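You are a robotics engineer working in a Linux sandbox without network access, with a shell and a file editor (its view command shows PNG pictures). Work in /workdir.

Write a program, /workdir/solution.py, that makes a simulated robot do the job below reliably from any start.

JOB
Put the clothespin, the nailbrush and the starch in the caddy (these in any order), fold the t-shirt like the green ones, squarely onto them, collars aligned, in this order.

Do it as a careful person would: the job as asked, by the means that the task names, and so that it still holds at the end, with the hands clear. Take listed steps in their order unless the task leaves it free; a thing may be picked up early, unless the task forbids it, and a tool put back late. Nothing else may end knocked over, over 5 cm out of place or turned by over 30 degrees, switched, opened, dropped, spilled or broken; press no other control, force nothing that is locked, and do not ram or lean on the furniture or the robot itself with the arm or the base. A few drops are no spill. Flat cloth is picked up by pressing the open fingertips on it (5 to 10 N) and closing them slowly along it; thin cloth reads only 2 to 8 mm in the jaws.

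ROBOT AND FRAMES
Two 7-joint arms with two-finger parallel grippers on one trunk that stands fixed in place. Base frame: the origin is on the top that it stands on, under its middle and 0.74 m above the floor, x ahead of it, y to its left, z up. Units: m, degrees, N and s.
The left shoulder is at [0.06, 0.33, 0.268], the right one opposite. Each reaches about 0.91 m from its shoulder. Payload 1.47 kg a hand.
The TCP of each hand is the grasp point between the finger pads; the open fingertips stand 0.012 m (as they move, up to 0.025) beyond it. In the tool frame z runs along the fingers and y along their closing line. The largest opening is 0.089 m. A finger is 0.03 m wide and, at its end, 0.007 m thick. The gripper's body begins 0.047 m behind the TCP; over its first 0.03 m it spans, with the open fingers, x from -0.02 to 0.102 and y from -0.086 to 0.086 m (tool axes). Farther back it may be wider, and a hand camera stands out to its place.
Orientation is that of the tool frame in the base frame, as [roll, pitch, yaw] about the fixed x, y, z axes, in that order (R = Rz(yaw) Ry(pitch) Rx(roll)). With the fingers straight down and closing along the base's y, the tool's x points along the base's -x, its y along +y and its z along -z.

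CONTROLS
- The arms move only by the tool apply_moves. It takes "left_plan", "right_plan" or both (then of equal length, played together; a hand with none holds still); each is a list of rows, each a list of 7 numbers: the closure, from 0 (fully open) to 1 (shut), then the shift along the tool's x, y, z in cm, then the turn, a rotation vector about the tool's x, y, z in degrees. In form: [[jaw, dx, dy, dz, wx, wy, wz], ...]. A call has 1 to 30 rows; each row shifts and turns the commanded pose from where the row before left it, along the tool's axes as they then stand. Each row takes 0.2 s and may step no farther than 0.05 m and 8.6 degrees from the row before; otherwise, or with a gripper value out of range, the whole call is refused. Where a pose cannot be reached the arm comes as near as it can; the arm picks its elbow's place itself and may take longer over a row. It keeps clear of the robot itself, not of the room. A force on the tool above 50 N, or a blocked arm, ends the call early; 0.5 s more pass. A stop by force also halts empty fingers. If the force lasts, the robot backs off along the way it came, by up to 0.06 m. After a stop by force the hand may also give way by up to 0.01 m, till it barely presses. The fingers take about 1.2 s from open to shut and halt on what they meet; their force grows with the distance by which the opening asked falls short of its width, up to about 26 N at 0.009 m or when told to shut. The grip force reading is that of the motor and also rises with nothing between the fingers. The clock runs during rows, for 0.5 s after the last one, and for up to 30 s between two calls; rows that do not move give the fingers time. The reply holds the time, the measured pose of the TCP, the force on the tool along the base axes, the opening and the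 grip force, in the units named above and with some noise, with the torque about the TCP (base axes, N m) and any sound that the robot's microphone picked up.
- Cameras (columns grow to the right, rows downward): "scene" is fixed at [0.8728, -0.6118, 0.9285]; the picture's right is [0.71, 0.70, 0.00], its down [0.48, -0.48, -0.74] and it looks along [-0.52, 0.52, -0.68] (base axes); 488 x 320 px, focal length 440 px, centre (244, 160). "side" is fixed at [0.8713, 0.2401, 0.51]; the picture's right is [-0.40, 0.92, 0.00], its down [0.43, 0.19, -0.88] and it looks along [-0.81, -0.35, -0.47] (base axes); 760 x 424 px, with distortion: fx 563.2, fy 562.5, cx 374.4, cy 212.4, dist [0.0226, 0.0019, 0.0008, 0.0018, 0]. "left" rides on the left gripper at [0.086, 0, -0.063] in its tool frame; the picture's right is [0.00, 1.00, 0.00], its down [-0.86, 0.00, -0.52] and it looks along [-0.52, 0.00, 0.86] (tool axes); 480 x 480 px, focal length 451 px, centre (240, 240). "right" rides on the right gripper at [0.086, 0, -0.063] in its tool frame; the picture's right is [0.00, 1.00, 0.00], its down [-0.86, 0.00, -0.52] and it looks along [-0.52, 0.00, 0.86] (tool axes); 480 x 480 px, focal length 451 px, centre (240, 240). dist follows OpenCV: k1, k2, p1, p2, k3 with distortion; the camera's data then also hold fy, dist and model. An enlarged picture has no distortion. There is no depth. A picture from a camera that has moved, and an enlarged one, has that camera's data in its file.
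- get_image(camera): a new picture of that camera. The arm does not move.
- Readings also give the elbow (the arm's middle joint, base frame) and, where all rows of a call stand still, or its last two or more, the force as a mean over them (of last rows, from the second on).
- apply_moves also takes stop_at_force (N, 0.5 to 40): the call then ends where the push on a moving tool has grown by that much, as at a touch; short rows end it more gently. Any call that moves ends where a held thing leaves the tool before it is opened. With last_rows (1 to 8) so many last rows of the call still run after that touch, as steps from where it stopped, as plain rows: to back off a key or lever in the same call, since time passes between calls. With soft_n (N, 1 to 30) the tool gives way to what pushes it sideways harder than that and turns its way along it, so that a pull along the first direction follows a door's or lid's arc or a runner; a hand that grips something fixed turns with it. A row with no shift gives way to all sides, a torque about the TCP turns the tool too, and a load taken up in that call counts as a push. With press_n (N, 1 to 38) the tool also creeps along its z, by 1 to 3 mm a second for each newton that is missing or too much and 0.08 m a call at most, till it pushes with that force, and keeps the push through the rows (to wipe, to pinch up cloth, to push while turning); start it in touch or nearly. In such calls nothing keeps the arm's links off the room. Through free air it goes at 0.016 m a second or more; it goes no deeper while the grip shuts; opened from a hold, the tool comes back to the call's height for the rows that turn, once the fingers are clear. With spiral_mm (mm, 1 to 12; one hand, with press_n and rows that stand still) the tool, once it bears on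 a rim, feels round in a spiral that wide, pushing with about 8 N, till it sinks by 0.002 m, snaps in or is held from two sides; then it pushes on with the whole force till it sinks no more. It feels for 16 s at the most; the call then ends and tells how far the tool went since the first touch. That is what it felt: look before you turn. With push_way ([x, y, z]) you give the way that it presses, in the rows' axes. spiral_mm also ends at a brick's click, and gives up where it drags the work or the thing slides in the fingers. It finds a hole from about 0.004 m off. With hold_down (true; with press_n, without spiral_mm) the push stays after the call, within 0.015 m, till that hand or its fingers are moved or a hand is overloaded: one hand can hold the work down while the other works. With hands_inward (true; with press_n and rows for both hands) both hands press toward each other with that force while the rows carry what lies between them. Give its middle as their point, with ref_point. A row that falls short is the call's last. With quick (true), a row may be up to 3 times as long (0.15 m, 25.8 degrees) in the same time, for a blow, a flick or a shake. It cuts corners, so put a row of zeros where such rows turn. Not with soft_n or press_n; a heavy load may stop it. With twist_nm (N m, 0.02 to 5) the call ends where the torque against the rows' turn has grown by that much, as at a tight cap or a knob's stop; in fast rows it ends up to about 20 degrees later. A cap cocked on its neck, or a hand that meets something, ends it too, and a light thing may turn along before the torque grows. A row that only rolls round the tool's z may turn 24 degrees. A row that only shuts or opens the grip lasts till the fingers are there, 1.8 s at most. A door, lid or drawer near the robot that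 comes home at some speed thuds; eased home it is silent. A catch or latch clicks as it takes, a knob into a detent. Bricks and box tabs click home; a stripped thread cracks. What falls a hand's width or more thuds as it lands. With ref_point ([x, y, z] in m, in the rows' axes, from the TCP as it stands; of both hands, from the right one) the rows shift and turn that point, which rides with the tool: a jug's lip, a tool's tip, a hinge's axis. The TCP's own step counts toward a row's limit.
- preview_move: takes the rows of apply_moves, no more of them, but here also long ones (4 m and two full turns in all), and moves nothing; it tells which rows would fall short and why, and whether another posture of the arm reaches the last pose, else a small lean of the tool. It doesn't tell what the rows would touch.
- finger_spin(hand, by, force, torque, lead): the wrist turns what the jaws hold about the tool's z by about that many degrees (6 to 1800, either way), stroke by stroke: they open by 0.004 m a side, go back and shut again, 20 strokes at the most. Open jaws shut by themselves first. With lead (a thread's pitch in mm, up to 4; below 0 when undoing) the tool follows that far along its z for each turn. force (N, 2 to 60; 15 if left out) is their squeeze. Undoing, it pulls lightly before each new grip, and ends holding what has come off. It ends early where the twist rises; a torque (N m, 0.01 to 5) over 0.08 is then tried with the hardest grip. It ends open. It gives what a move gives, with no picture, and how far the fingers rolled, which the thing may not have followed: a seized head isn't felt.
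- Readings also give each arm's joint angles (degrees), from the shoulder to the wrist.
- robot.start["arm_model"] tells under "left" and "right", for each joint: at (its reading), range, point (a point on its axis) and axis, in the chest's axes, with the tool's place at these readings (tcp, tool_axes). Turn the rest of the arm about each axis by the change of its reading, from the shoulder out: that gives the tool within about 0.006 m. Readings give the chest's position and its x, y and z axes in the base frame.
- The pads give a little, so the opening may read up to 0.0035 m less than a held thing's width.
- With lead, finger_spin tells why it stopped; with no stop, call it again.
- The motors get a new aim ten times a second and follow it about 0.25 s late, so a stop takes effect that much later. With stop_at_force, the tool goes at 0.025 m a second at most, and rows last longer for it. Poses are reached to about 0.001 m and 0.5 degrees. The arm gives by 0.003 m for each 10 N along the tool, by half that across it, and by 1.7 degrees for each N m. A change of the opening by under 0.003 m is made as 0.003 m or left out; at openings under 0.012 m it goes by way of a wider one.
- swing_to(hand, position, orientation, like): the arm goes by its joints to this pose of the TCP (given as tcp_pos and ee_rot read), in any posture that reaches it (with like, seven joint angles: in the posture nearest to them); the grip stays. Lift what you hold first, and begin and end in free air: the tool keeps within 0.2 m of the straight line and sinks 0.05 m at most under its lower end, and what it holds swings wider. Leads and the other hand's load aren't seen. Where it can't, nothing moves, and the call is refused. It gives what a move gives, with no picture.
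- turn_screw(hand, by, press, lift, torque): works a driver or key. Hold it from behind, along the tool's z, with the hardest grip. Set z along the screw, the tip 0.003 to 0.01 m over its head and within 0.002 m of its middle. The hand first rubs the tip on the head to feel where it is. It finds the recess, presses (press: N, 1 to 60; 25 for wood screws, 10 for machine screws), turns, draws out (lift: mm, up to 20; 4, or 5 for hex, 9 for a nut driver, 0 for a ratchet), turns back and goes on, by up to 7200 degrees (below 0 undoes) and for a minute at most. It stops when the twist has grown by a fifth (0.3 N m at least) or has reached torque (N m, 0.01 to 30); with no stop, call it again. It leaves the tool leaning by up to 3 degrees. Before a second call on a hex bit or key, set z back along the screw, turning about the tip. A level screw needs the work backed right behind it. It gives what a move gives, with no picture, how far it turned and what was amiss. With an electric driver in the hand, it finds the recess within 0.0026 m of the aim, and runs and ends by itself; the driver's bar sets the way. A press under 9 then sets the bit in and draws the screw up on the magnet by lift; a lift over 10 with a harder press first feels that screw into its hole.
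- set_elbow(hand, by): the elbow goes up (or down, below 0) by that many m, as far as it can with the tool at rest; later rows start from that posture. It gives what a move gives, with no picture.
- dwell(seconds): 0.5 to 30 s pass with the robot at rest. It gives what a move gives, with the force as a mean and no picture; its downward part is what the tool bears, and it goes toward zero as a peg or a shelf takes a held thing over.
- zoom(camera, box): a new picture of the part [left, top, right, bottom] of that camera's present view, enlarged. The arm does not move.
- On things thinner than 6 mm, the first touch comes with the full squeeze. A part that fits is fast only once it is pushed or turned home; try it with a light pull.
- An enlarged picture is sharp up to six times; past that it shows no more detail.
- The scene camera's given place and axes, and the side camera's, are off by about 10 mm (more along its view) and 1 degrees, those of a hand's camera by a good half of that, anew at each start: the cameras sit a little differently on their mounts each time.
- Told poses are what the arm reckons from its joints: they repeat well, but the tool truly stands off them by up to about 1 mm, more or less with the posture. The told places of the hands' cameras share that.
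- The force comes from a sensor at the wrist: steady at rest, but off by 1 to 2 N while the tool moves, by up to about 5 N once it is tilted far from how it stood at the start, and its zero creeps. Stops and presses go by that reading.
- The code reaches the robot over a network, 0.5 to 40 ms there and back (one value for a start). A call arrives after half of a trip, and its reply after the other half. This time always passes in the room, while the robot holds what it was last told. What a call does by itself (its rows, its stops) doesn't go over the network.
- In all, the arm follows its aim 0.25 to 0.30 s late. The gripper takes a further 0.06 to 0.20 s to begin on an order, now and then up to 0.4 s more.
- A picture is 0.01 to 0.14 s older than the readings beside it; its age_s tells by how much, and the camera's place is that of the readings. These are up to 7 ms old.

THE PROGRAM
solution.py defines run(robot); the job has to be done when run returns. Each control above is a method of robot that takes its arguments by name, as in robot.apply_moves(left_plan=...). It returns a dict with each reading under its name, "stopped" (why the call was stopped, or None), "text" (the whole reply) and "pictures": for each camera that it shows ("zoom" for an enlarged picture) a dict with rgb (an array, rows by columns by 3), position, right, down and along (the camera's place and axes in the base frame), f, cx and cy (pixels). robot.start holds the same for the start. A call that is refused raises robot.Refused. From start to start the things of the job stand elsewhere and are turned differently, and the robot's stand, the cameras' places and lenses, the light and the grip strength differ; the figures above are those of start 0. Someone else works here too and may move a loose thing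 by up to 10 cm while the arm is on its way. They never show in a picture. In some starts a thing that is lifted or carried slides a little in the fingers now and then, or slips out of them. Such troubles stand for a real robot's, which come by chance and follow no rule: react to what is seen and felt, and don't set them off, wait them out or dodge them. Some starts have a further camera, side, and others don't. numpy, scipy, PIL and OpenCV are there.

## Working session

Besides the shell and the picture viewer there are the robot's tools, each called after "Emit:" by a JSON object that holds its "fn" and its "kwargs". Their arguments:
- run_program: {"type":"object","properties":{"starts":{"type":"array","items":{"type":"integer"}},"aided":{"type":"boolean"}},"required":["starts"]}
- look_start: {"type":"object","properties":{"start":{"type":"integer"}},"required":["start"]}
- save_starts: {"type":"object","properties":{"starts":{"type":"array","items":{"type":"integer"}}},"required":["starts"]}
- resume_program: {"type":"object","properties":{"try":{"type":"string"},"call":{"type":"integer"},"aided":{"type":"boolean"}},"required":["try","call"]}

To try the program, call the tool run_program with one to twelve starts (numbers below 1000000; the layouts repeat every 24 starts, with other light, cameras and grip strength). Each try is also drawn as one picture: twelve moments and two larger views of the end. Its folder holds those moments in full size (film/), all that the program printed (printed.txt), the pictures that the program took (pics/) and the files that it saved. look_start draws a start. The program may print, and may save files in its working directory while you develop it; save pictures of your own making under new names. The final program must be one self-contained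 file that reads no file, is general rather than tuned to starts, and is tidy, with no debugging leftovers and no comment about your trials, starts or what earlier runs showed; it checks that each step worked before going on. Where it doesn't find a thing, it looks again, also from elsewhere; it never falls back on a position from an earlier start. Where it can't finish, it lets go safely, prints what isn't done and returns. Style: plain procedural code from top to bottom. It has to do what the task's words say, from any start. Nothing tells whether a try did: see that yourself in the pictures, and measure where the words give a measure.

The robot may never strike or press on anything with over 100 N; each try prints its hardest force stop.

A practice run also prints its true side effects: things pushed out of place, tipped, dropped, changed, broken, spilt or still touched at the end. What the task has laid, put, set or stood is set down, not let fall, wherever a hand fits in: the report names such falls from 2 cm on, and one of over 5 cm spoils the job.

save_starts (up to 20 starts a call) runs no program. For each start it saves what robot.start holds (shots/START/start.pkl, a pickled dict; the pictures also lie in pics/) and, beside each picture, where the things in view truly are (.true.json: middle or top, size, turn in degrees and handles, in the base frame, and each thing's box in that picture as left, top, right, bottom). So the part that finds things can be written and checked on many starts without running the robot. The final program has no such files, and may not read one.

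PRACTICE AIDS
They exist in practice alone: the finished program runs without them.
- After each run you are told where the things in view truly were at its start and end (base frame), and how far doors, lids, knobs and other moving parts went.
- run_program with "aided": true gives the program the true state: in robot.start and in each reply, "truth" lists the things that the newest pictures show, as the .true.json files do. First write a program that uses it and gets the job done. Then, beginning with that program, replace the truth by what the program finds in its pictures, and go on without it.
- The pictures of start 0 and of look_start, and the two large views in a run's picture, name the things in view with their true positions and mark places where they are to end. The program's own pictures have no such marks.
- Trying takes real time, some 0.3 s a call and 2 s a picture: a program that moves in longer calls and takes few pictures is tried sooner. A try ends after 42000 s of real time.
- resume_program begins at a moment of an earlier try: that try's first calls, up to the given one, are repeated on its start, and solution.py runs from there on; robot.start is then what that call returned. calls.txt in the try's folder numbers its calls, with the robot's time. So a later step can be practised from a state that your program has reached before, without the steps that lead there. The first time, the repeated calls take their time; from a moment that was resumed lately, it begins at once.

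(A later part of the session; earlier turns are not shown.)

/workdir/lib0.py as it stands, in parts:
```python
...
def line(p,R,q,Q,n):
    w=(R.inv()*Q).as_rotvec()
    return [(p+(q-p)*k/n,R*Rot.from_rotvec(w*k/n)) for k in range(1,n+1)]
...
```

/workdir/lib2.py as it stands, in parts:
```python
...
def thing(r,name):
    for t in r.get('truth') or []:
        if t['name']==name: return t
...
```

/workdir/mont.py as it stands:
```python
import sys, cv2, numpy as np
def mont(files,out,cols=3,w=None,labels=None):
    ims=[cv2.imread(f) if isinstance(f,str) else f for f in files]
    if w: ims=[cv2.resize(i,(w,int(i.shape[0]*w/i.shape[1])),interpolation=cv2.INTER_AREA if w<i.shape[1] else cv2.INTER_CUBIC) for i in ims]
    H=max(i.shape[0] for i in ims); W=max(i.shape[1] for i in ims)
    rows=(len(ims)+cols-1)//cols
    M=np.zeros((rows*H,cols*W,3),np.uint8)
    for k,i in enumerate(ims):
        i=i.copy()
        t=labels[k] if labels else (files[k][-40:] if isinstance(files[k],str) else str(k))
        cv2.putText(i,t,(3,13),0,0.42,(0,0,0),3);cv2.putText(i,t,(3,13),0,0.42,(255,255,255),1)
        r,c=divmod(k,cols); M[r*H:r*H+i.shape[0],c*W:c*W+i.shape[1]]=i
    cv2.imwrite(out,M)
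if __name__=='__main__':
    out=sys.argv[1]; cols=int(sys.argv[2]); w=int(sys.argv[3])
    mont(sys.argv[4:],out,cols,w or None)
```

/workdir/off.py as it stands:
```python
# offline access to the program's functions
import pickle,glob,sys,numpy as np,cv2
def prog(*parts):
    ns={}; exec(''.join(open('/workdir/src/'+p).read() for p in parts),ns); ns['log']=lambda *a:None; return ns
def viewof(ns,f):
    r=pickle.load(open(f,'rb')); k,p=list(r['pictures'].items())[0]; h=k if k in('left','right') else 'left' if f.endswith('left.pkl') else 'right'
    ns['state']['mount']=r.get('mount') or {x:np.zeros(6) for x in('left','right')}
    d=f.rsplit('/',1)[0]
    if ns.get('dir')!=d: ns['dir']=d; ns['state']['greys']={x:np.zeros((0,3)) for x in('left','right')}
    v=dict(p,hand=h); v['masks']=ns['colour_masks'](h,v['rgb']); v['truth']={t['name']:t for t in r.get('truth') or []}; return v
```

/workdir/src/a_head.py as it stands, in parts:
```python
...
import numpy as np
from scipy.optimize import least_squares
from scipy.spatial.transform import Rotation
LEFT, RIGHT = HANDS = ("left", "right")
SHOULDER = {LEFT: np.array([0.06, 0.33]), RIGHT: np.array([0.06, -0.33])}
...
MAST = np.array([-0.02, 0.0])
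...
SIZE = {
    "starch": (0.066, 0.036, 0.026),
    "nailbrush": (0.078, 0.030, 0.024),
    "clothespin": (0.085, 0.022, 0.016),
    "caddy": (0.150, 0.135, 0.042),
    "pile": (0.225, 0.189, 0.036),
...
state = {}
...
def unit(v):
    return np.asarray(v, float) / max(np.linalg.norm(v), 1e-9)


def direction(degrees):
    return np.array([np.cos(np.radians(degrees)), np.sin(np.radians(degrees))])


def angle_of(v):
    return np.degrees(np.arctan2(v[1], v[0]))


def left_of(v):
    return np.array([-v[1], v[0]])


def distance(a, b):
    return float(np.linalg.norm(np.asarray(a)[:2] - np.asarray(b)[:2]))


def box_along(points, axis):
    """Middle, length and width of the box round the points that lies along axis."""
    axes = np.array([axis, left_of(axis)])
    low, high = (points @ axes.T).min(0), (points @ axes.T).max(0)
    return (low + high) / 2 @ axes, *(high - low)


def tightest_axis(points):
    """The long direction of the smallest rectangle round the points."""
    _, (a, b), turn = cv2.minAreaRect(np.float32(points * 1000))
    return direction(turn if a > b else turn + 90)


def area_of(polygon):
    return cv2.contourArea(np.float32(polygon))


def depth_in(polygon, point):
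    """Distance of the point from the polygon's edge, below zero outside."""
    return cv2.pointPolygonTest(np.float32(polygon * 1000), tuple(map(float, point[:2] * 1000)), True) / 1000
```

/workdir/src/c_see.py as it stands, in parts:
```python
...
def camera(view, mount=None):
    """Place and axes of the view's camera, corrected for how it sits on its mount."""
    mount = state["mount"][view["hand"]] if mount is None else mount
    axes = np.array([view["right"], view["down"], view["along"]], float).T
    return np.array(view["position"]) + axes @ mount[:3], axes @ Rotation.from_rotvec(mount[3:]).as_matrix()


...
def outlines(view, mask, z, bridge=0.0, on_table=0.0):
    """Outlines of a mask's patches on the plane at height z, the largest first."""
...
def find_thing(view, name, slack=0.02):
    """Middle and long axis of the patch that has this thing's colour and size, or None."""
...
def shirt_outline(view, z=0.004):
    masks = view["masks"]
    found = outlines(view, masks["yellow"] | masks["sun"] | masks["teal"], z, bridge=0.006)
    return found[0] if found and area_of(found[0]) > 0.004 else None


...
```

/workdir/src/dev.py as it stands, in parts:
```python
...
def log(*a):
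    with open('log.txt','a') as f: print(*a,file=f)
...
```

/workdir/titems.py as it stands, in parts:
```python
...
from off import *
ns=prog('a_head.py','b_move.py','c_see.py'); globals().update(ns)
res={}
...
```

View /workdir/view/a.png

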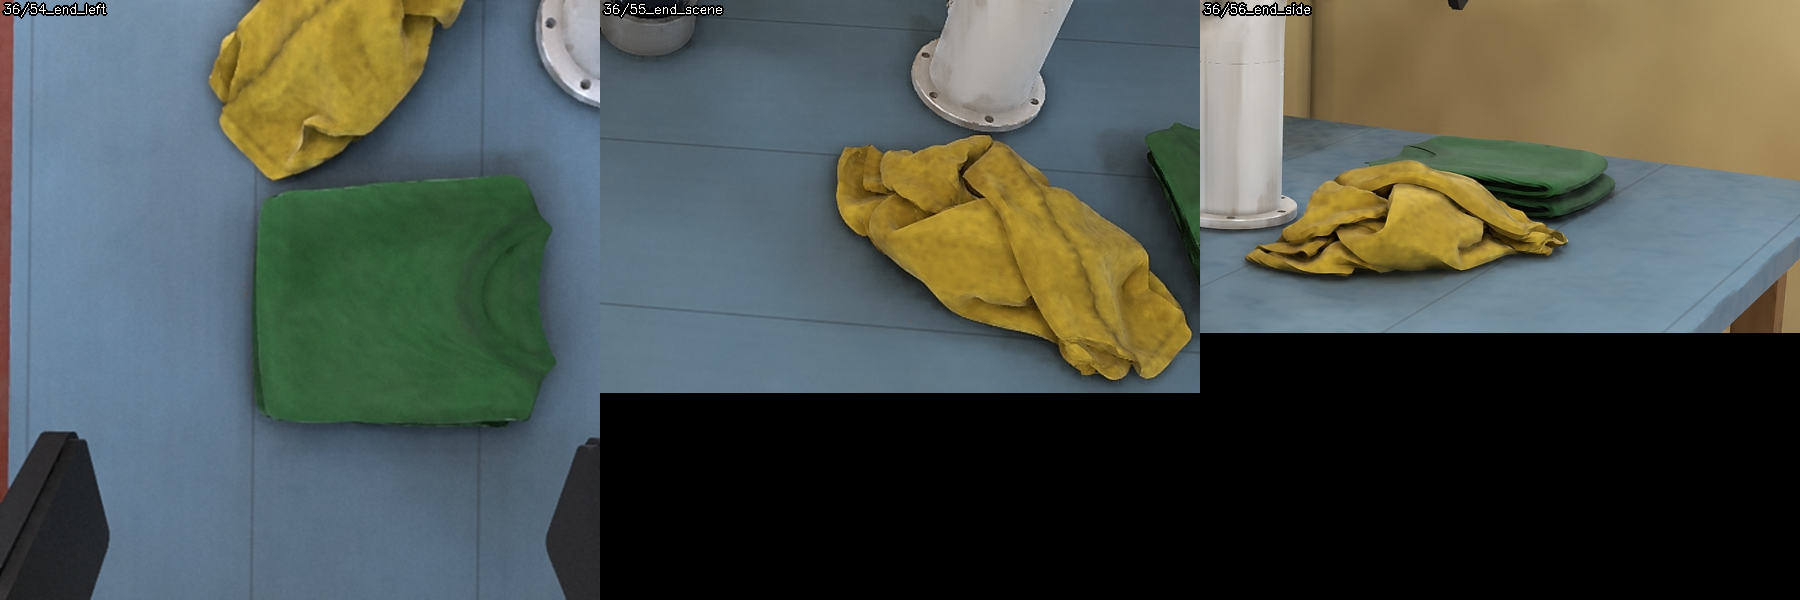

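```bash
cd /workdir
cat > src/e_shapes.py <<'E'
# ---------------------------------------------------------------- shapes of the shirt and the pile
# A frame is [x, y, angle]. A shirt's frame stands on the middle of its near end and points to the collar.

def mirrored(half):
    half = np.array(half)
    return np.vstack([half * (1, -1), half[::-1]])


FLAT = mirrored([(0, 0.156), (0.24, 0.161), (0.228, 0.2), (0.312, 0.253), (0.379, 0.135), (0.412, 0.066),
                 (0.425, 0.053), (0.414, 0.01)])
FOLDED = mirrored([(0, 0.093), (0.205, 0.093), (0.212, 0.066), (0.225, 0.053), (0.214, 0.01)])


def axes_of(frame):
    return np.array([direction(frame[2]), direction(frame[2] + 90)])


def placed(frame, points):
    return frame[:2] + np.asarray(points) @ axes_of(frame)


def in_frame(frame, points):
    return (points - frame[:2]) @ axes_of(frame).T


def evenly(outline, step):
    """The outline, anticlockwise, as points at equal steps."""
    if cv2.contourArea(np.float32(outline), True) < 0:
        outline = outline[::-1]
    ring = np.vstack([outline, outline[:1]])
    gone = np.append(0, np.cumsum(np.linalg.norm(np.diff(ring, axis=0), axis=1)))
    return np.column_stack([np.interp(np.arange(0, gone[-1], step), gone, ring[:, k]) for k in (0, 1)])


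def gaps_to(polygon, points):
    """Distances of the points from the polygon's edge."""
    edges = np.roll(polygon, -1, 0) - polygon
    offsets = points[:, None] - polygon
    share = np.clip((offsets * edges).sum(2) / ((edges ** 2).sum(1) + 1e-12), 0, 1)
    return np.linalg.norm(offsets - share[..., None] * edges, axis=2).min(1)


def depths_in(convex, points):
    """How deep the points lie in an anticlockwise convex polygon, below zero outside."""
    inward = np.array([left_of(unit(edge)) for edge in np.roll(convex, -1, 0) - convex])
    return (points @ inward.T - (convex * inward).sum(1)).min(1)


def fit_frame(outline, shape, guess):
    """The frame near the guess in which the shape matches the outline, and the mean gap that is left."""
    points, frame = evenly(outline, 0.006), np.array(guess, float)
    for softness in (0.02, 0.004):
        frame = least_squares(lambda f: gaps_to(shape, in_frame(f, points)), frame, loss="cauchy",
                              f_scale=softness, x_scale=(0.01, 0.01, 3)).x
    return frame, gaps_to(shape, in_frame(frame, points)).mean()


def folded_frame(outline):
    """The frame of a folded shirt, told by the collar's two tips."""
    middle, axis = box_along(outline, tightest_axis(outline))[0], angle_of(tightest_axis(outline))
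    guesses = [(*(middle - 0.112 * direction(turn)), turn) for turn in axis + np.arange(0, 360, 90)]
    return min((fit_frame(outline, FOLDED, guess) for guess in guesses), key=lambda fit: fit[1])[0]


def covered_share(outline, frame, along, across):
    """How much of a rectangle in the frame lies within the outline."""
    spots = placed(frame, list(itertools.product(np.linspace(*along, 14), np.linspace(*across, 14))))
    return np.mean([depth_in(outline, spot) > 0 for spot in spots])


def last_inside(outline, point, way):
    """Where the line from a point within the outline leaves it."""
    while depth_in(outline, point) > 0:
        point = point + 0.001 * way
    return point


def inward_at(outline, tip):
    """The direction from a corner into the cloth, and the share of a small ring round it that is cloth."""
    ring = [direction(turn) for turn in range(0, 360, 6) if depth_in(outline, tip + 0.025 * direction(turn)) > 0]
    return unit(np.sum(ring, axis=0) if ring else outline.mean(0) - tip), len(ring) / 60


def stitch_scores(view, points):
    """For points of an outline, a millimetre apart, how dark a line of stitches runs 12 mm inside it."""
    ahead = np.roll(points, -12, 0) - np.roll(points, 12, 0)
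    inward = ahead[:, ::-1] * (-1, 1) / np.linalg.norm(ahead, axis=1)[:, None]
    band = points + np.arange(0, 0.02, 0.001)[:, None, None] * inward
    place, axes = camera(view)
    rays = (np.dstack([band, np.full(band.shape[:2], 0.004)]) - place) @ axes
    pixels = np.float32(rays[..., :2] / rays[..., 2:] * view["f"] + (view["cx"] - 0.5, view["cy"] - 0.5))
    light = cv2.remap(np.log(np.float32(view["rgb"][..., 1]) + 5), pixels, None, cv2.INTER_CUBIC)
    light = uniform_filter1d(light, 50, axis=1, mode="wrap")
    return np.max([np.minimum(light[k - 5:k - 3].mean(0), light[k + 4:k + 6].mean(0)) - light[k - 1:k + 2].mean(0)
                   for k in range(9, 14)], axis=0)


def stitched_edges(view, outline):
    """The outline's straight runs, anticlockwise, as (start, end, stitch score)."""
    points = evenly(gaussian_filter1d(outline, 1.5, axis=0, mode="wrap"), 0.001)
    scores, edges = stitch_scores(view, points), []
    corners = cv2.approxPolyDP(np.float32(points * 1000), 4, True)[:, 0] / 1000
    corners = sorted(np.linalg.norm(points - corner, axis=1).argmin() for corner in corners)
    for first, last in itertools.permutations(corners, 2):
        run = np.arange(first, last + len(points) * (last < first) + 1) % len(points)
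        length = distance(points[first], points[last])
        bow = np.abs((points[run] - points[first]) @ left_of(unit(points[last] - points[first]))).max()
        if length > 0.07 and len(run) < 1150 * length and bow < 0.003 + 0.05 * length:
            edges.append((points[first], points[last], np.median(scores[run][20:-20])))
    return edges


def find_hem(view, outline):
    """The two ends of the hem where it is a part of the outline, or None."""
    hems = [edge for edge in stitched_edges(view, outline) if 0.2 < distance(*edge[:2]) < 0.335 and edge[2] > 0.03]
    return max(hems, key=lambda edge: distance(*edge[:2]))[:2] if hems else None


E
sed -i 's/^from scipy.optimize import least_squares/from scipy.ndimage import gaussian_filter1d, uniform_filter1d\nfrom scipy.optimize import least_squares/' src/a_head.py
cat > them.py <<'E'
import sys
from off import *
from mont import mont
ns=prog('a_head.py','b_move.py','c_see.py','e_shapes.py'); globals().update(ns)
ims=[];names=[]
def px(v,P,z=0.004):
    pl,ax=camera(v); d=(np.c_[P,np.full(len(P),z)]-pl)@ax; return np.int32(d[:,:2]/d[:,2:]*v['f']+240)
for f in [f for p in sys.argv[1:] for f in sorted(glob.glob('runs/'+p+'.pkl'))]:
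    v=viewof(ns,f); o=shirt_outline(v); im=np.ascontiguousarray(v['rgb'][...,::-1])
    if o is not None:
      for a,b,s in stitched_edges(v,o):
        p=px(v,np.array([a,b]))
        if s>0.012: cv2.line(im,p[0],p[1],(0,0,255) if s>0.03 else (255,0,0),1); cv2.putText(im,f'{s*1000:.0f}/{distance(a,b)*100:.0f}',(p[0]+p[1]*2)//3,0,0.5,(255,255,255),1)
      h=find_hem(v,o)
      if h:
        for p in px(v,np.array(h)): cv2.circle(im,p,7,(255,0,255),2)
    ims.append(cv2.resize(im[40:440,60:460],(360,360),interpolation=cv2.INTER_AREA)); names.append(f.split('start')[1][:-4])
mont(ims,'view/a.png',5,None,names)
E
python3 them.py '007*/*_s1_left' '007*/*_c?_left' '006*/*_flat_left' '007_start1[03]*/*_heap_left'
```

```text
(no output)
```

View /workdir/view/a.png

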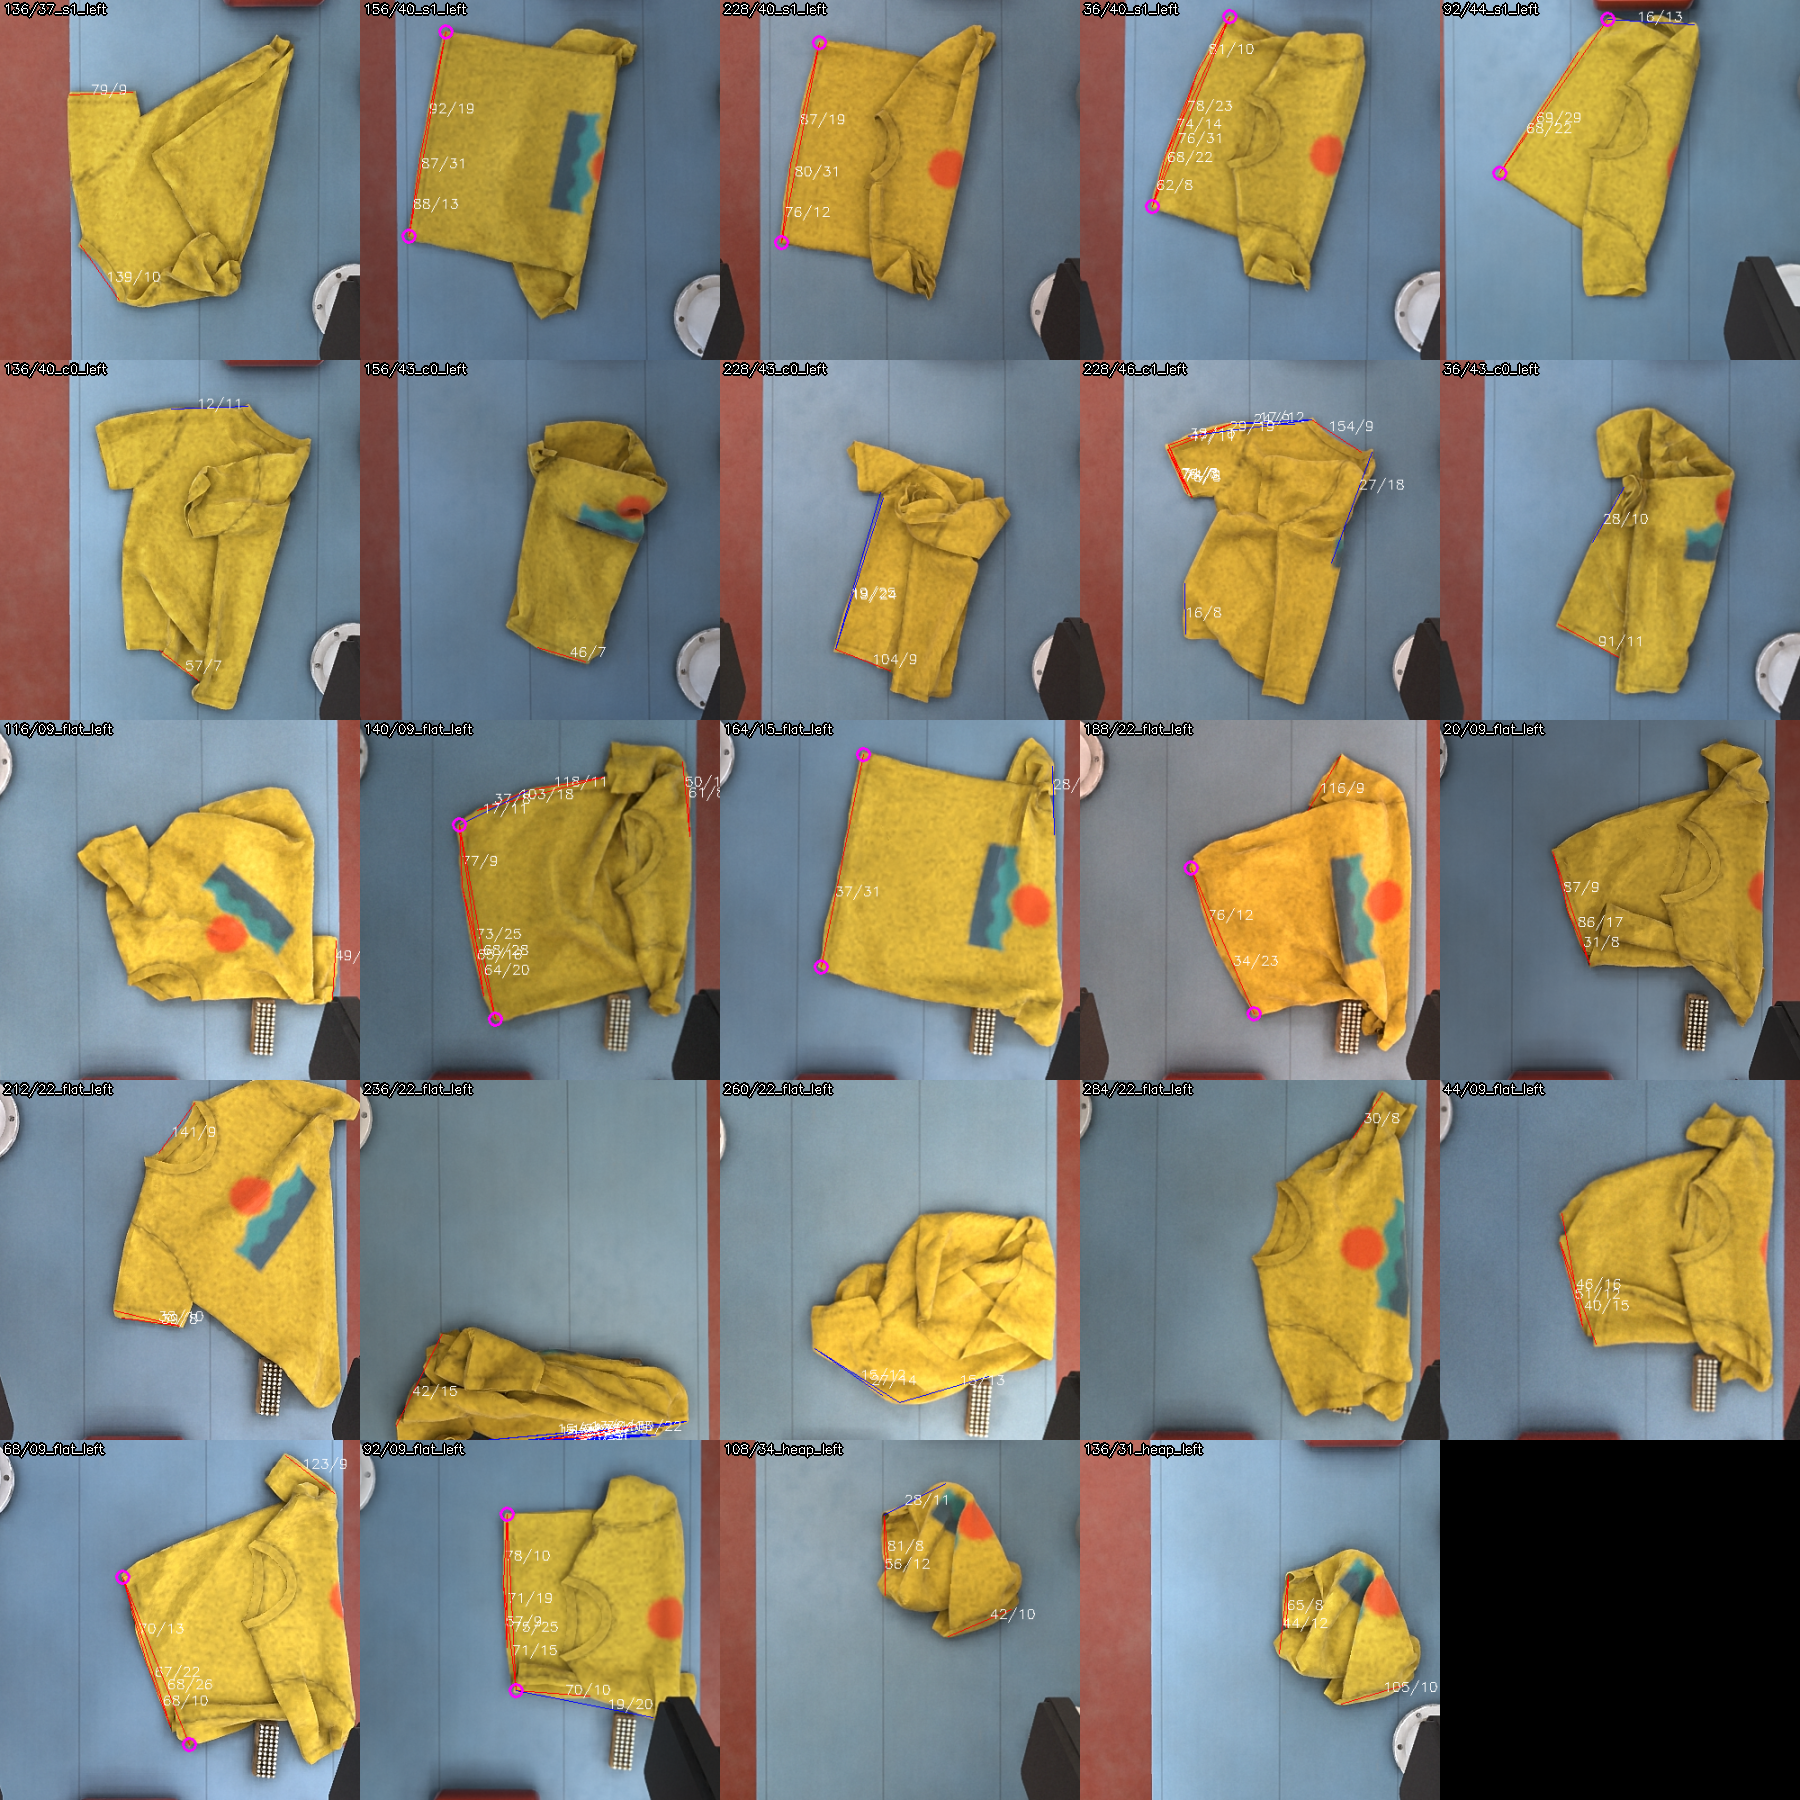

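```bash
cd /workdir; python3 - <<'E'
s=open('src/e_shapes.py').read()
s=s.replace('''    hems = [edge for edge in stitched_edges(view, outline) if 0.2 < distance(*edge[:2]) < 0.335 and edge[2] > 0.03]
    return max(hems, key=lambda edge: distance(*edge[:2]))[:2] if hems else None

''','''    hems = [(a, b) for a, b, score in stitched_edges(view, outline)
            if 0.2 < distance(a, b) < 0.335 and score > (0.018 if 0.295 < distance(a, b) < 0.325 else 0.03)]
    return max(hems, key=lambda ends: distance(*ends), default=None)


def free_corners(view, outline):
    """The outline's corners, the sharp ones and those of cuffs first."""
    cuff_ends = [end for a, b, score in stitched_edges(view, outline)
                 if distance(a, b) < 0.125 and 0.035 < score < 0.115 for end in (a, b)]
    corners = cv2.convexHull(cv2.approxPolyDP(np.float32(outline * 1000), 4, True))[:, 0] / 1000
    return sorted(corners, key=lambda corner: inward_at(outline, corner)[1]
                  - 0.15 * any(distance(corner, end) < 0.012 for end in cuff_ends))


def shows_print(view):
    return bool([found for found in outlines(view, view["masks"]["teal"], 0.004)
                 if area_of(found) > 0.002 and depth_in(shirt_outline(view), found.mean(0)) > 0])


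# ---------------------------------------------------------------- room to work in

def table_outline(views):
    patches = [outlines(view, cv2.erode(view["masks"]["table"], np.ones((5, 5))), 0.0) for view in views]
    points = np.vstack([patch for found in patches for patch in found if area_of(patch) > 0.02])
    return cv2.approxPolyDP(cv2.convexHull(np.float32(points * 1000)), 3, True)[:, 0] / 1000


def footprint(thing, name):
    corners = np.array([(1, 1), (-1, 1), (-1, -1), (1, -1)]) * SIZE[name][:2] / 2
    return placed(np.append(thing["middle"], angle_of(thing["axis"])), corners)


def choose_work_frame():
    """Where the spread shirt lies best: on the table, clear of things, its corners in reach of the hands."""
    ring = np.array([direction(turn) for turn in range(0, 360, 20)])
    caddy, table = footprint(state["caddy"], "caddy"), state["table"]
    obstacles = [caddy, footprint(state["pile"], "pile"), MAST + 0.05 * ring]
    obstacles += [base + 0.065 * ring for base in SHOULDER.values()]
    rim = evenly(FLAT, 0.02)

    def faults(frame):
        cloth = placed(frame, rim)
        swept = np.vstack([cloth, placed(frame, rim + (0.06, 0))])
        hem = placed(frame, [(0.012, across) for across in (0.14, 0.06, -0.06, -0.14)])
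        cuffs = placed(frame, [(0.3, -0.25), (0.3, 0.25)])
        return np.maximum(0, np.concatenate([
            *(depths_in(obstacle, swept) + 0.01 for obstacle in obstacles),
            0.5 * (0.005 - depths_in(table, cloth)),
            3 * (0.03 - depths_in(table, np.vstack([hem, cuffs]))),
            3 * (depths_in(caddy, np.vstack([hem, cuffs])) + 0.035),
            4 * (0.13 - np.linalg.norm(hem - MAST, axis=1)),
            2 * (0.155 - np.linalg.norm(hem[[0, -1]] - list(SHOULDER.values()), axis=1)),
            np.linalg.norm(cuffs - list(SHOULDER.values()), axis=1) - 0.74,
            [0.0002 * abs(frame[2])]]))

    fits = [least_squares(faults, (0.13, y, turn), x_scale=(0.01, 0.01, 3), max_nfev=30)
            for y in (-0.15, -0.05, 0.05, 0.15) for turn in (-20, 1, 35)]
    return min(fits, key=lambda fit: fit.cost).x

''')
open('src/e_shapes.py','w').write(s)
E
cat > tplace.py <<'E'
import sys,time
from off import *
from mont import mont
ns=prog('a_head.py','b_move.py','c_see.py','e_shapes.py'); globals().update(ns)
ims=[];names=[];out={}
for d in sorted(glob.glob('runs/004*')+glob.glob('runs/005*'),key=lambda d:int(d.split('start')[1])):
    n=int(d.split('start')[1])
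    if n in out: continue
    vs=[]
    for f in sorted(glob.glob(d+'/[LR][01].pkl'))+sorted(glob.glob(d+'/[LR][23].pkl')): vs.append(viewof(ns,f))
    state['table']=table_outline(vs[:4])
    for name in('caddy','pile'):
        F=[f for f in (find_thing(v,name) for v in vs) if f]
        state[name]=min(F,key=lambda f:f['misfit']) if F else dict(middle=np.array([-0.1,0.47]),axis=direction(45),outline=None)
        if not F: print(n,'no',name)
    pf=folded_frame(state['pile']['outline']) if state['pile']['outline'] is not None else np.array([-0.02,0.55,225])
    t=time.time(); fr=choose_work_frame(); t=time.time()-t
    out[n]=dict(table=state['table'],caddy=state['caddy'],pile=state['pile'],pf=pf,frame=fr)
    h=placed(fr,[(0.012,0.14),(0.012,-0.14)])
    print(n,fr.round(3),'pile',pf.round(2),'over',round(-depths_in(state['table'],placed(fr,FLAT)).min(),3),'base',round(distance(h[0],SHOULDER[LEFT]),3),round(distance(h[1],SHOULDER[RIGHT]),3),'caddy',depths_in(footprint(state['caddy'],'caddy'),placed(fr,evenly(FLAT,.01))).max().round(3),'pile',depths_in(footprint(state['pile'],'pile'),placed(fr,evenly(FLAT,.01))).max().round(3),round(t,1))
    im=np.full((300,420,3),255,'u1'); P=lambda p:np.int32((np.asarray(p)[...,::-1]+(0.62,0.28))*300)
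    for poly,c in((state['table'],(200,100,0)),(footprint(state['caddy'],'caddy'),(0,0,255)),(placed(pf,FOLDED),(0,150,0)),(placed(fr,FLAT),(0,180,220))): cv2.polylines(im,[P(poly)],True,c,2)
    for c,r in((SHOULDER[LEFT],.065),(SHOULDER[RIGHT],.065),(MAST,.05)): cv2.circle(im,P(c),int(r*300),(0,0,0),1)
    ims.append(im); names.append(str(n))
pickle.dump(out,open('places.pkl','wb')); mont(ims,'view/a.png',4,None,names)
for f in sorted(glob.glob('runs/007*/*_heap_left.pkl')):
    v=viewof(ns,f); o=shirt_outline(v,0.008); c=free_corners(v,o); print(f[5:],[np.round(x-o.mean(0),2).tolist() for x in c[:2]],[round(inward_at(o,x)[1],2) for x in c[:3]])
E
python3 tplace.py
```

```text
0 [ 0.075  0.042 23.647] pile [  0.29   0.51 179.79] over 0.001 base 0.158 0.261 caddy -0.015 pile -0.029 0.5
1 [  0.073  -0.049 -26.004] pile [2.2000e-01 4.7000e-01 3.5494e+02] over -0.02 base 0.272 0.155 caddy -0.003 pile -0.299 0.5
2 [  0.101  -0.037 -12.191] pile [  0.32   0.57 159.73] over -0.012 base 0.247 0.155 caddy -0.011 pile -0.276 0.4
3 [  0.076  -0.038 -21.422] pile [  0.4    0.31 201.45] over 0.003 base 0.254 0.159 caddy -0.028 pile -0.053 0.5
4 [  0.088  -0.036 -12.059] pile [  0.31   0.49 167.48] over -0.019 base 0.242 0.155 caddy -0.009 pile -0.228 0.4
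5 [  0.083  -0.036 -13.32 ] pile [  0.31   0.58 197.35] over -0.03 base 0.242 0.155 caddy -0.008 pile -0.283 0.5
6 [  0.084  -0.035 -12.156] pile [  0.36   0.63 177.88] over -0.031 base 0.239 0.156 caddy -0.009 pile -0.392 0.6
7 [ 0.088 -0.034 -7.88 ] pile [  0.46   0.49 177.92] over -0.026 base 0.234 0.157 caddy -0.01 pile -0.219 0.5
9 [ 0.104 -0.036  0.002] pile [  0.39   0.28 148.63] over -0.004 base 0.233 0.163 caddy -0.027 pile -0.018 0.6
10 [  0.083  -0.036 -13.531] pile [  0.44   0.59 199.51] over -0.019 base 0.242 0.155 caddy -0.009 pile -0.264 0.4
11 [0.106 0.039 7.924] pile [  0.42   0.57 151.33] over -0.002 base 0.155 0.245 caddy -0.004 pile -0.115 0.5
12 [0.096 0.013 0.   ] pile [  0.35   0.53 177.9 ] over -0.027 base 0.183 0.209 caddy -0.01 pile -0.183 0.4
14 [  0.096  -0.037 -15.086] pile [  0.31   0.55 165.74] over -0.014 base 0.25 0.155 caddy -0.008 pile -0.296 0.6
15 [ 0.131 -0.058 -0.968] pile [  0.53   0.53 183.34] over -0.035 base 0.262 0.155 caddy -0.004 pile -0.241 0.5
16 [ 0.076  0.038 21.694] pile [  0.4    0.66 210.95] over 0.001 base 0.159 0.255 caddy -0.016 pile -0.081 0.5
17 [ 0.104 -0.04  -6.668] pile [  0.33   0.48 153.19] over -0.007 base 0.243 0.155 caddy -0.005 pile -0.192 0.4
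19 no pile
19 [  0.083  -0.036 -13.665] pile [-2.00e-02  5.50e-01  2.25e+02] over -0.021 base 0.243 0.155 caddy -0.037 pile -0.312 0.5
20 [0.142 0.054 0.   ] pile [  0.49   0.55 154.21] over -0.017 base 0.166 0.261 caddy -0.01 pile -0.148 0.5
21 [ 0.134 -0.051 -3.179] pile [  0.45   0.46 191.78] over -0.029 base 0.259 0.159 caddy -0.017 pile -0.173 0.5
22 [0.11  0.049 1.587] pile [  0.36   0.56 202.2 ] over -0.003 base 0.153 0.248 caddy -0.009 pile -0.135 0.5
23 [0.11  0.032 0.   ] pile [  0.39   0.51 180.91] over -0.004 base 0.17 0.23 caddy -0.031 pile -0.141 0.5
007_start108/34_heap_left.pkl [[0.1, -0.07], [-0.01, 0.11]] [0.32, 0.37, 0.38]
007_start136/31_heap_left.pkl [[0.09, -0.08], [0.1, 0.03]] [0.33, 0.35, 0.37]
007_start156/34_heap_left.pkl [[0.1, -0.07], [0.0, 0.11]] [0.32, 0.35, 0.38]
007_start20/38_heap_left.pkl [[0.06, -0.11], [-0.04, -0.12]] [0.32, 0.37, 0.37]
007_start208/27_heap_left.pkl [[0.01, 0.11], [0.03, 0.1]] [0.35, 0.3, 0.32]
007_start228/34_heap_left.pkl [[0.01, 0.11], [0.1, -0.07]] [0.28, 0.3, 0.37]
007_start260/27_heap_left.pkl [[0.04, 0.09], [0.06, -0.11]] [0.3, 0.32, 0.37]
007_start280/27_heap_left.pkl [[0.09, -0.08], [0.01, 0.11]] [0.33, 0.37, 0.32]
007_start36/34_heap_left.pkl [[0.01, 0.11], [0.1, -0.07]] [0.3, 0.32, 0.38]
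007_start64/35_heap_left.pkl [[0.09, -0.08], [0.11, 0.02]] [0.33, 0.32, 0.35]
007_start92/38_heap_left.pkl [[0.06, -0.11], [-0.04, -0.11]] [0.3, 0.38, 0.32]
```

View /workdir/view/a.png

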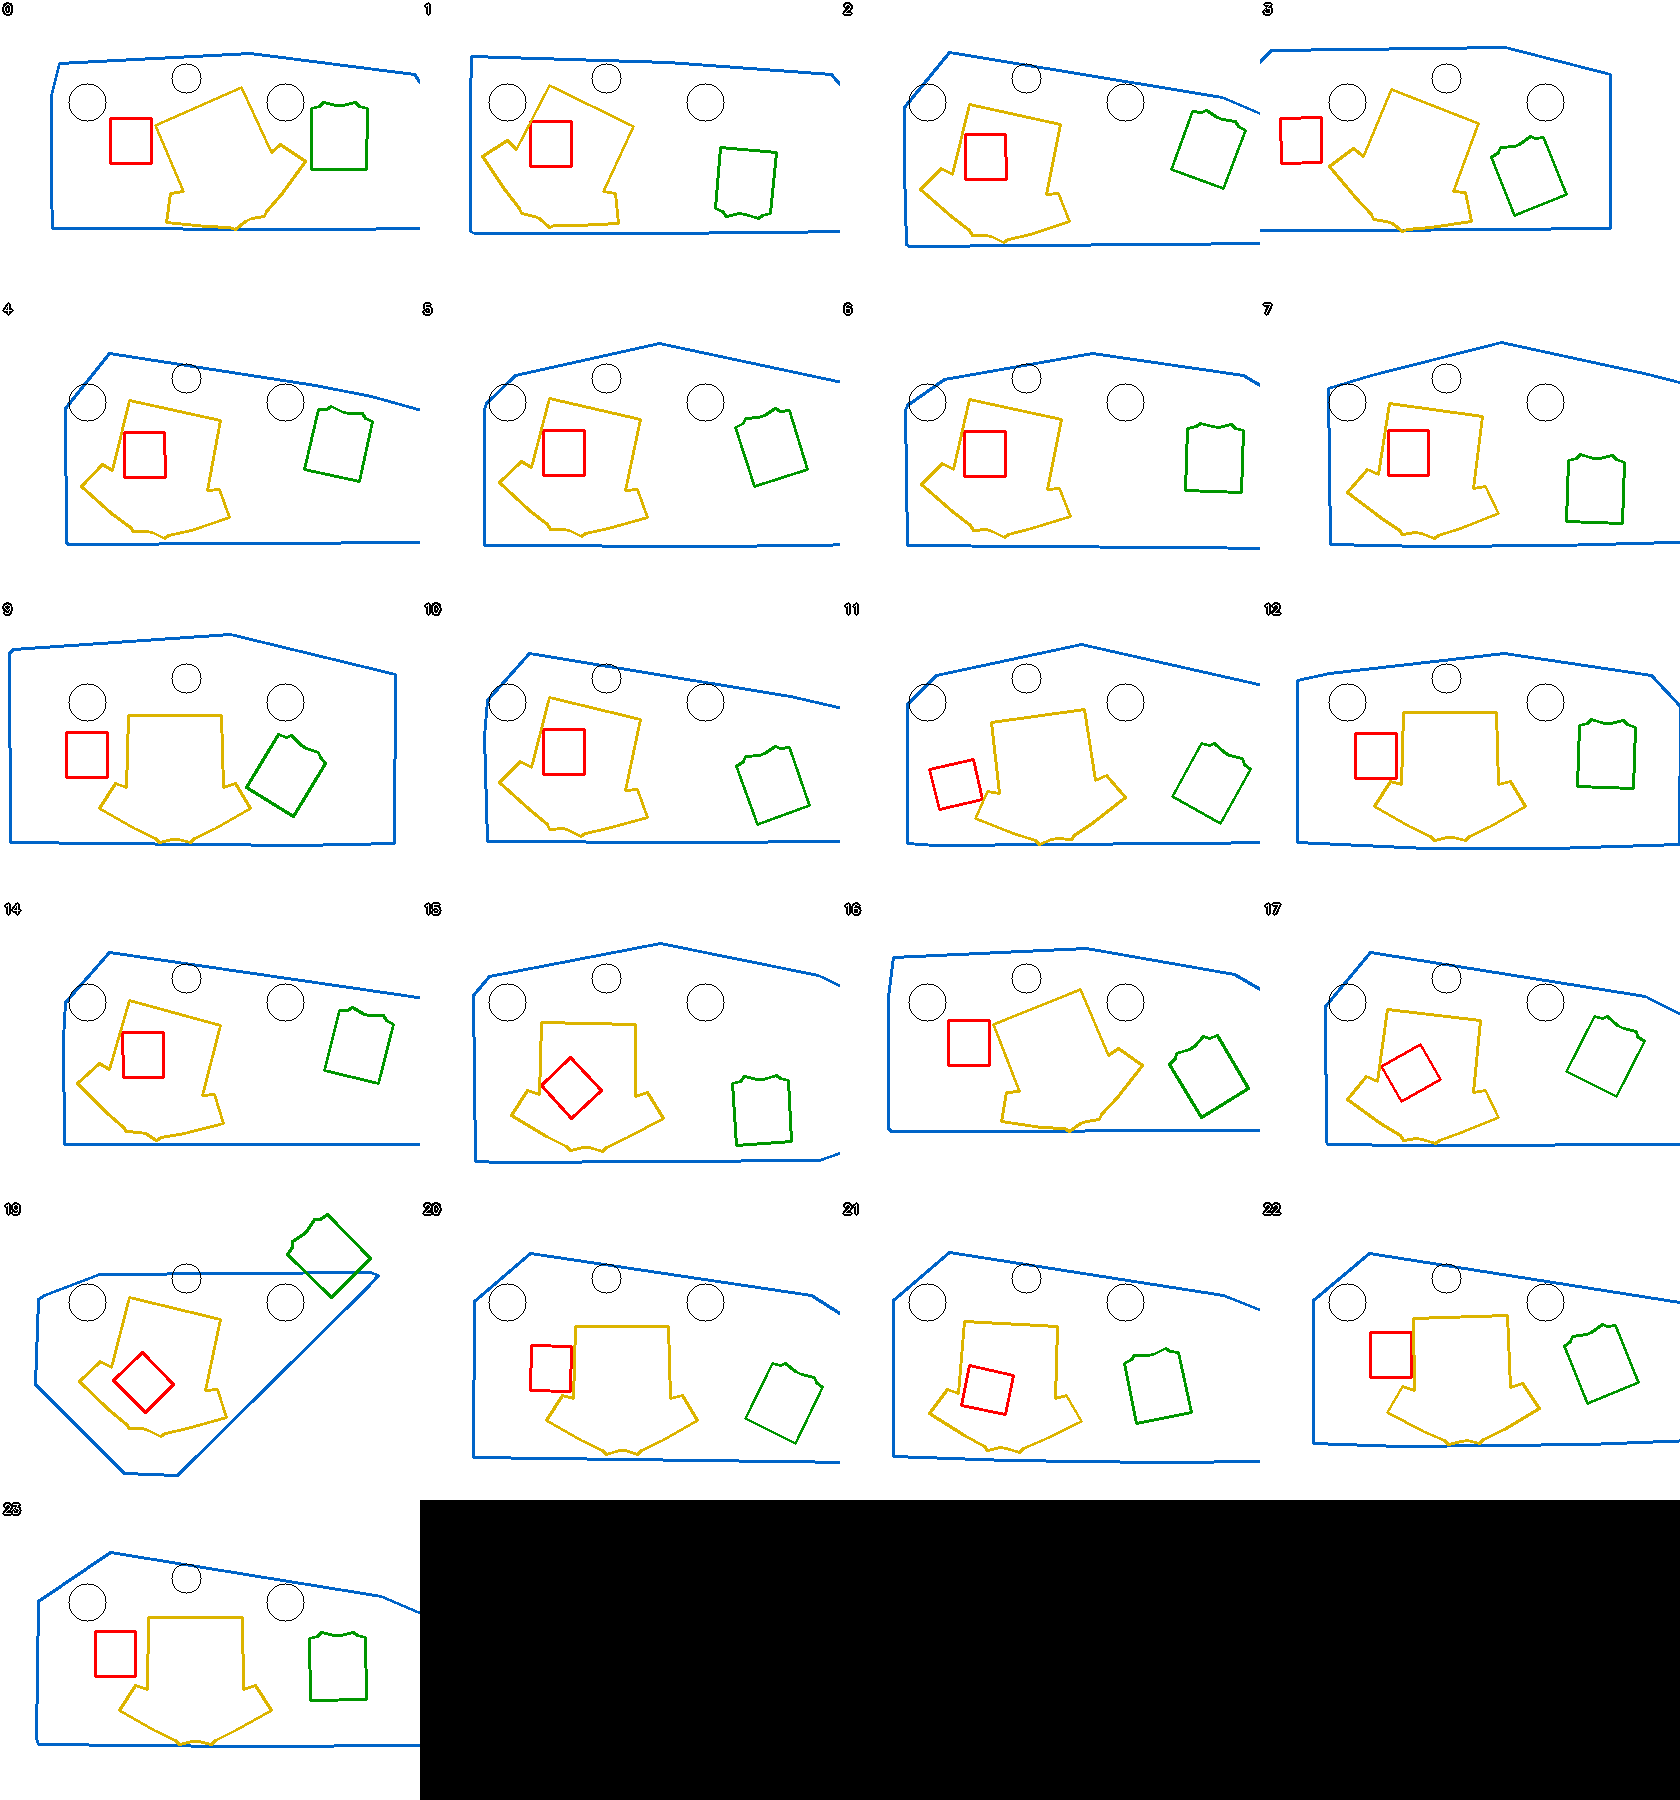

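```bash
cd /workdir; python3 - <<'E'
s=open('src/e_shapes.py').read()
s=s.replace('''    rim = evenly(FLAT, 0.02)

    def faults(frame):
        cloth = placed(frame, rim)
        swept = np.vstack([cloth, placed(frame, rim + (0.06, 0))])
''','''    rim = evenly(FLAT, 0.02)
    swept_area = np.vstack([rim, rim + (0.06, 0), rim * (1, 0.4)])

    def faults(frame):
        cloth, swept = placed(frame, rim), placed(frame, swept_area)
''')
s=s.replace('''    """The outline's corners, the sharp ones and those of cuffs first."""''','''    """The outline's corners, first those that are sharp, belong to a cuff and lie near the right arm."""''')
s=s.replace('''    return sorted(corners, key=lambda corner: inward_at(outline, corner)[1]
                  - 0.15 *''','''    return sorted(corners, key=lambda corner: inward_at(outline, corner)[1] + 0.5 * distance(corner, SHOULDER[RIGHT])
                  - 0.15 *''')
s=s.replace('''    """The direction from a corner into the cloth, and the share of a small ring round it that is cloth."""
    ring = [direction(turn) for turn in range(0, 360, 6) if depth_in(outline, tip + 0.025 * direction(turn)) > 0]
    return unit(np.sum(ring, axis=0) if ring else outline.mean(0) - tip), len(ring) / 60
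''','''    """The direction from a corner into the cloth, and the share of a small disc round it that is cloth."""
    disc = [radius * direction(turn) for radius in (0.012, 0.019, 0.025) for turn in range(0, 360, 6)]
    cloth = [step for step in disc if depth_in(outline, tip + step) > 0]
    return unit(np.sum(cloth, axis=0) if cloth else outline.mean(0) - tip), len(cloth) / len(disc)
''')
open('src/e_shapes.py','w').write(s)
E
python3 tplace.py
```

```text
0 [ 0.075  0.042 23.647] pile [  0.29   0.51 179.79] over 0.001 base 0.158 0.261 caddy -0.015 pile -0.029 0.4
1 [0.088 0.049 9.129] pile [2.2000e-01 4.7000e-01 3.5494e+02] over 0.017 base 0.142 0.25 caddy -0.011 pile -0.015 0.5
2 [1.2600e-01 4.6000e-02 5.0349e+01] pile [  0.32   0.57 159.73] over -0.019 base 0.189 0.347 caddy -0.013 pile -0.067 0.5
3 [  0.076  -0.038 -21.422] pile [  0.4    0.31 201.45] over 0.003 base 0.254 0.159 caddy -0.028 pile -0.053 0.4
4 [ 0.071  0.051 22.028] pile [  0.31   0.49 167.48] over -0.044 base 0.148 0.267 caddy 0.005 pile -0.005 0.4
5 [  0.143   0.148 -18.114] pile [  0.31   0.58 197.35] over 0.025 base 0.148 0.345 caddy 0.006 pile -0.141 0.5
6 [1.3100e-01 4.2000e-02 5.1045e+01] pile [  0.36   0.63 177.88] over -0.019 base 0.193 0.348 caddy -0.013 pile -0.094 0.5
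7 [  0.146   0.154 -17.872] pile [  0.46   0.49 177.92] over 0.026 base 0.148 0.351 caddy 0.006 pile -0.087 0.4
9 [ 0.104 -0.036  0.002] pile [  0.39   0.28 148.63] over -0.004 base 0.233 0.163 caddy -0.027 pile -0.018 0.6
10 [  0.139   0.137 -16.723] pile [  0.44   0.59 199.51] over 0.033 base 0.145 0.333 caddy 0.005 pile -0.117 0.4
11 [0.106 0.039 7.924] pile [  0.42   0.57 151.33] over -0.002 base 0.155 0.245 caddy -0.004 pile -0.115 0.5
12 [0.096 0.013 0.   ] pile [  0.35   0.53 177.9 ] over -0.027 base 0.183 0.209 caddy -0.01 pile -0.183 0.4
14 [  0.141   0.129 -14.86 ] pile [  0.31   0.55 165.74] over 0.03 base 0.146 0.326 caddy 0.005 pile -0.167 0.5
15 [1.0600e-01 2.1000e-02 3.2601e+01] pile [  0.53   0.53 183.34] over -0.087 base 0.185 0.273 caddy -0.006 pile -0.039 0.4
16 [ 0.076  0.038 21.694] pile [  0.4    0.66 210.95] over 0.001 base 0.159 0.255 caddy -0.016 pile -0.081 0.6
17 [ 0.075  0.049 23.87 ] pile [  0.33   0.48 153.19] over -0.046 base 0.151 0.269 caddy -0.0 pile -0.021 0.4
19 no pile
19 [ 1.1000e-01 -1.0000e-02 -3.0578e+01] pile [-2.00e-02  5.50e-01  2.25e+02] over -0.038 base 0.261 0.194 caddy -0.054 pile -0.355 0.4
20 [ 0.142  0.054 -0.   ] pile [  0.49   0.55 154.21] over -0.017 base 0.166 0.261 caddy -0.01 pile -0.148 0.4
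21 [  0.077  -0.032 -18.866] pile [  0.45   0.46 191.78] over -0.07 base 0.245 0.162 caddy -0.03 pile -0.171 0.4
22 [0.11  0.049 1.587] pile [  0.36   0.56 202.2 ] over -0.003 base 0.153 0.248 caddy -0.009 pile -0.135 0.5
23 [0.11  0.032 0.   ] pile [  0.39   0.51 180.91] over -0.004 base 0.17 0.23 caddy -0.031 pile -0.141 0.5
007_start108/34_heap_left.pkl [[0.1, -0.07], [-0.01, 0.11]] [0.32, 0.38, 0.4]
007_start136/31_heap_left.pkl [[0.09, -0.08], [0.1, 0.03]] [0.34, 0.38, 0.39]
007_start156/34_heap_left.pkl [[0.1, -0.07], [-0.11, 0.06]] [0.32, 0.39, 0.38]
007_start20/38_heap_left.pkl [[0.06, -0.11], [-0.04, -0.12]] [0.32, 0.39, 0.38]
007_start208/27_heap_left.pkl [[0.01, 0.11], [0.09, -0.08]] [0.38, 0.33, 0.47]
007_start228/34_heap_left.pkl [[0.1, -0.07], [0.01, 0.11]] [0.31, 0.36, 0.39]
007_start260/27_heap_left.pkl [[0.06, -0.11], [-0.04, -0.11]] [0.32, 0.39, 0.36]
007_start280/27_heap_left.pkl [[0.09, -0.08], [0.01, 0.11]] [0.34, 0.38, 0.39]
007_start36/34_heap_left.pkl [[0.1, -0.07], [-0.11, 0.06]] [0.32, 0.38, 0.36]
007_start64/35_heap_left.pkl [[0.09, -0.08], [-0.05, -0.09]] [0.33, 0.39, 0.34]
007_start92/38_heap_left.pkl [[0.06, -0.11], [-0.04, -0.11]] [0.29, 0.41, 0.33]
```

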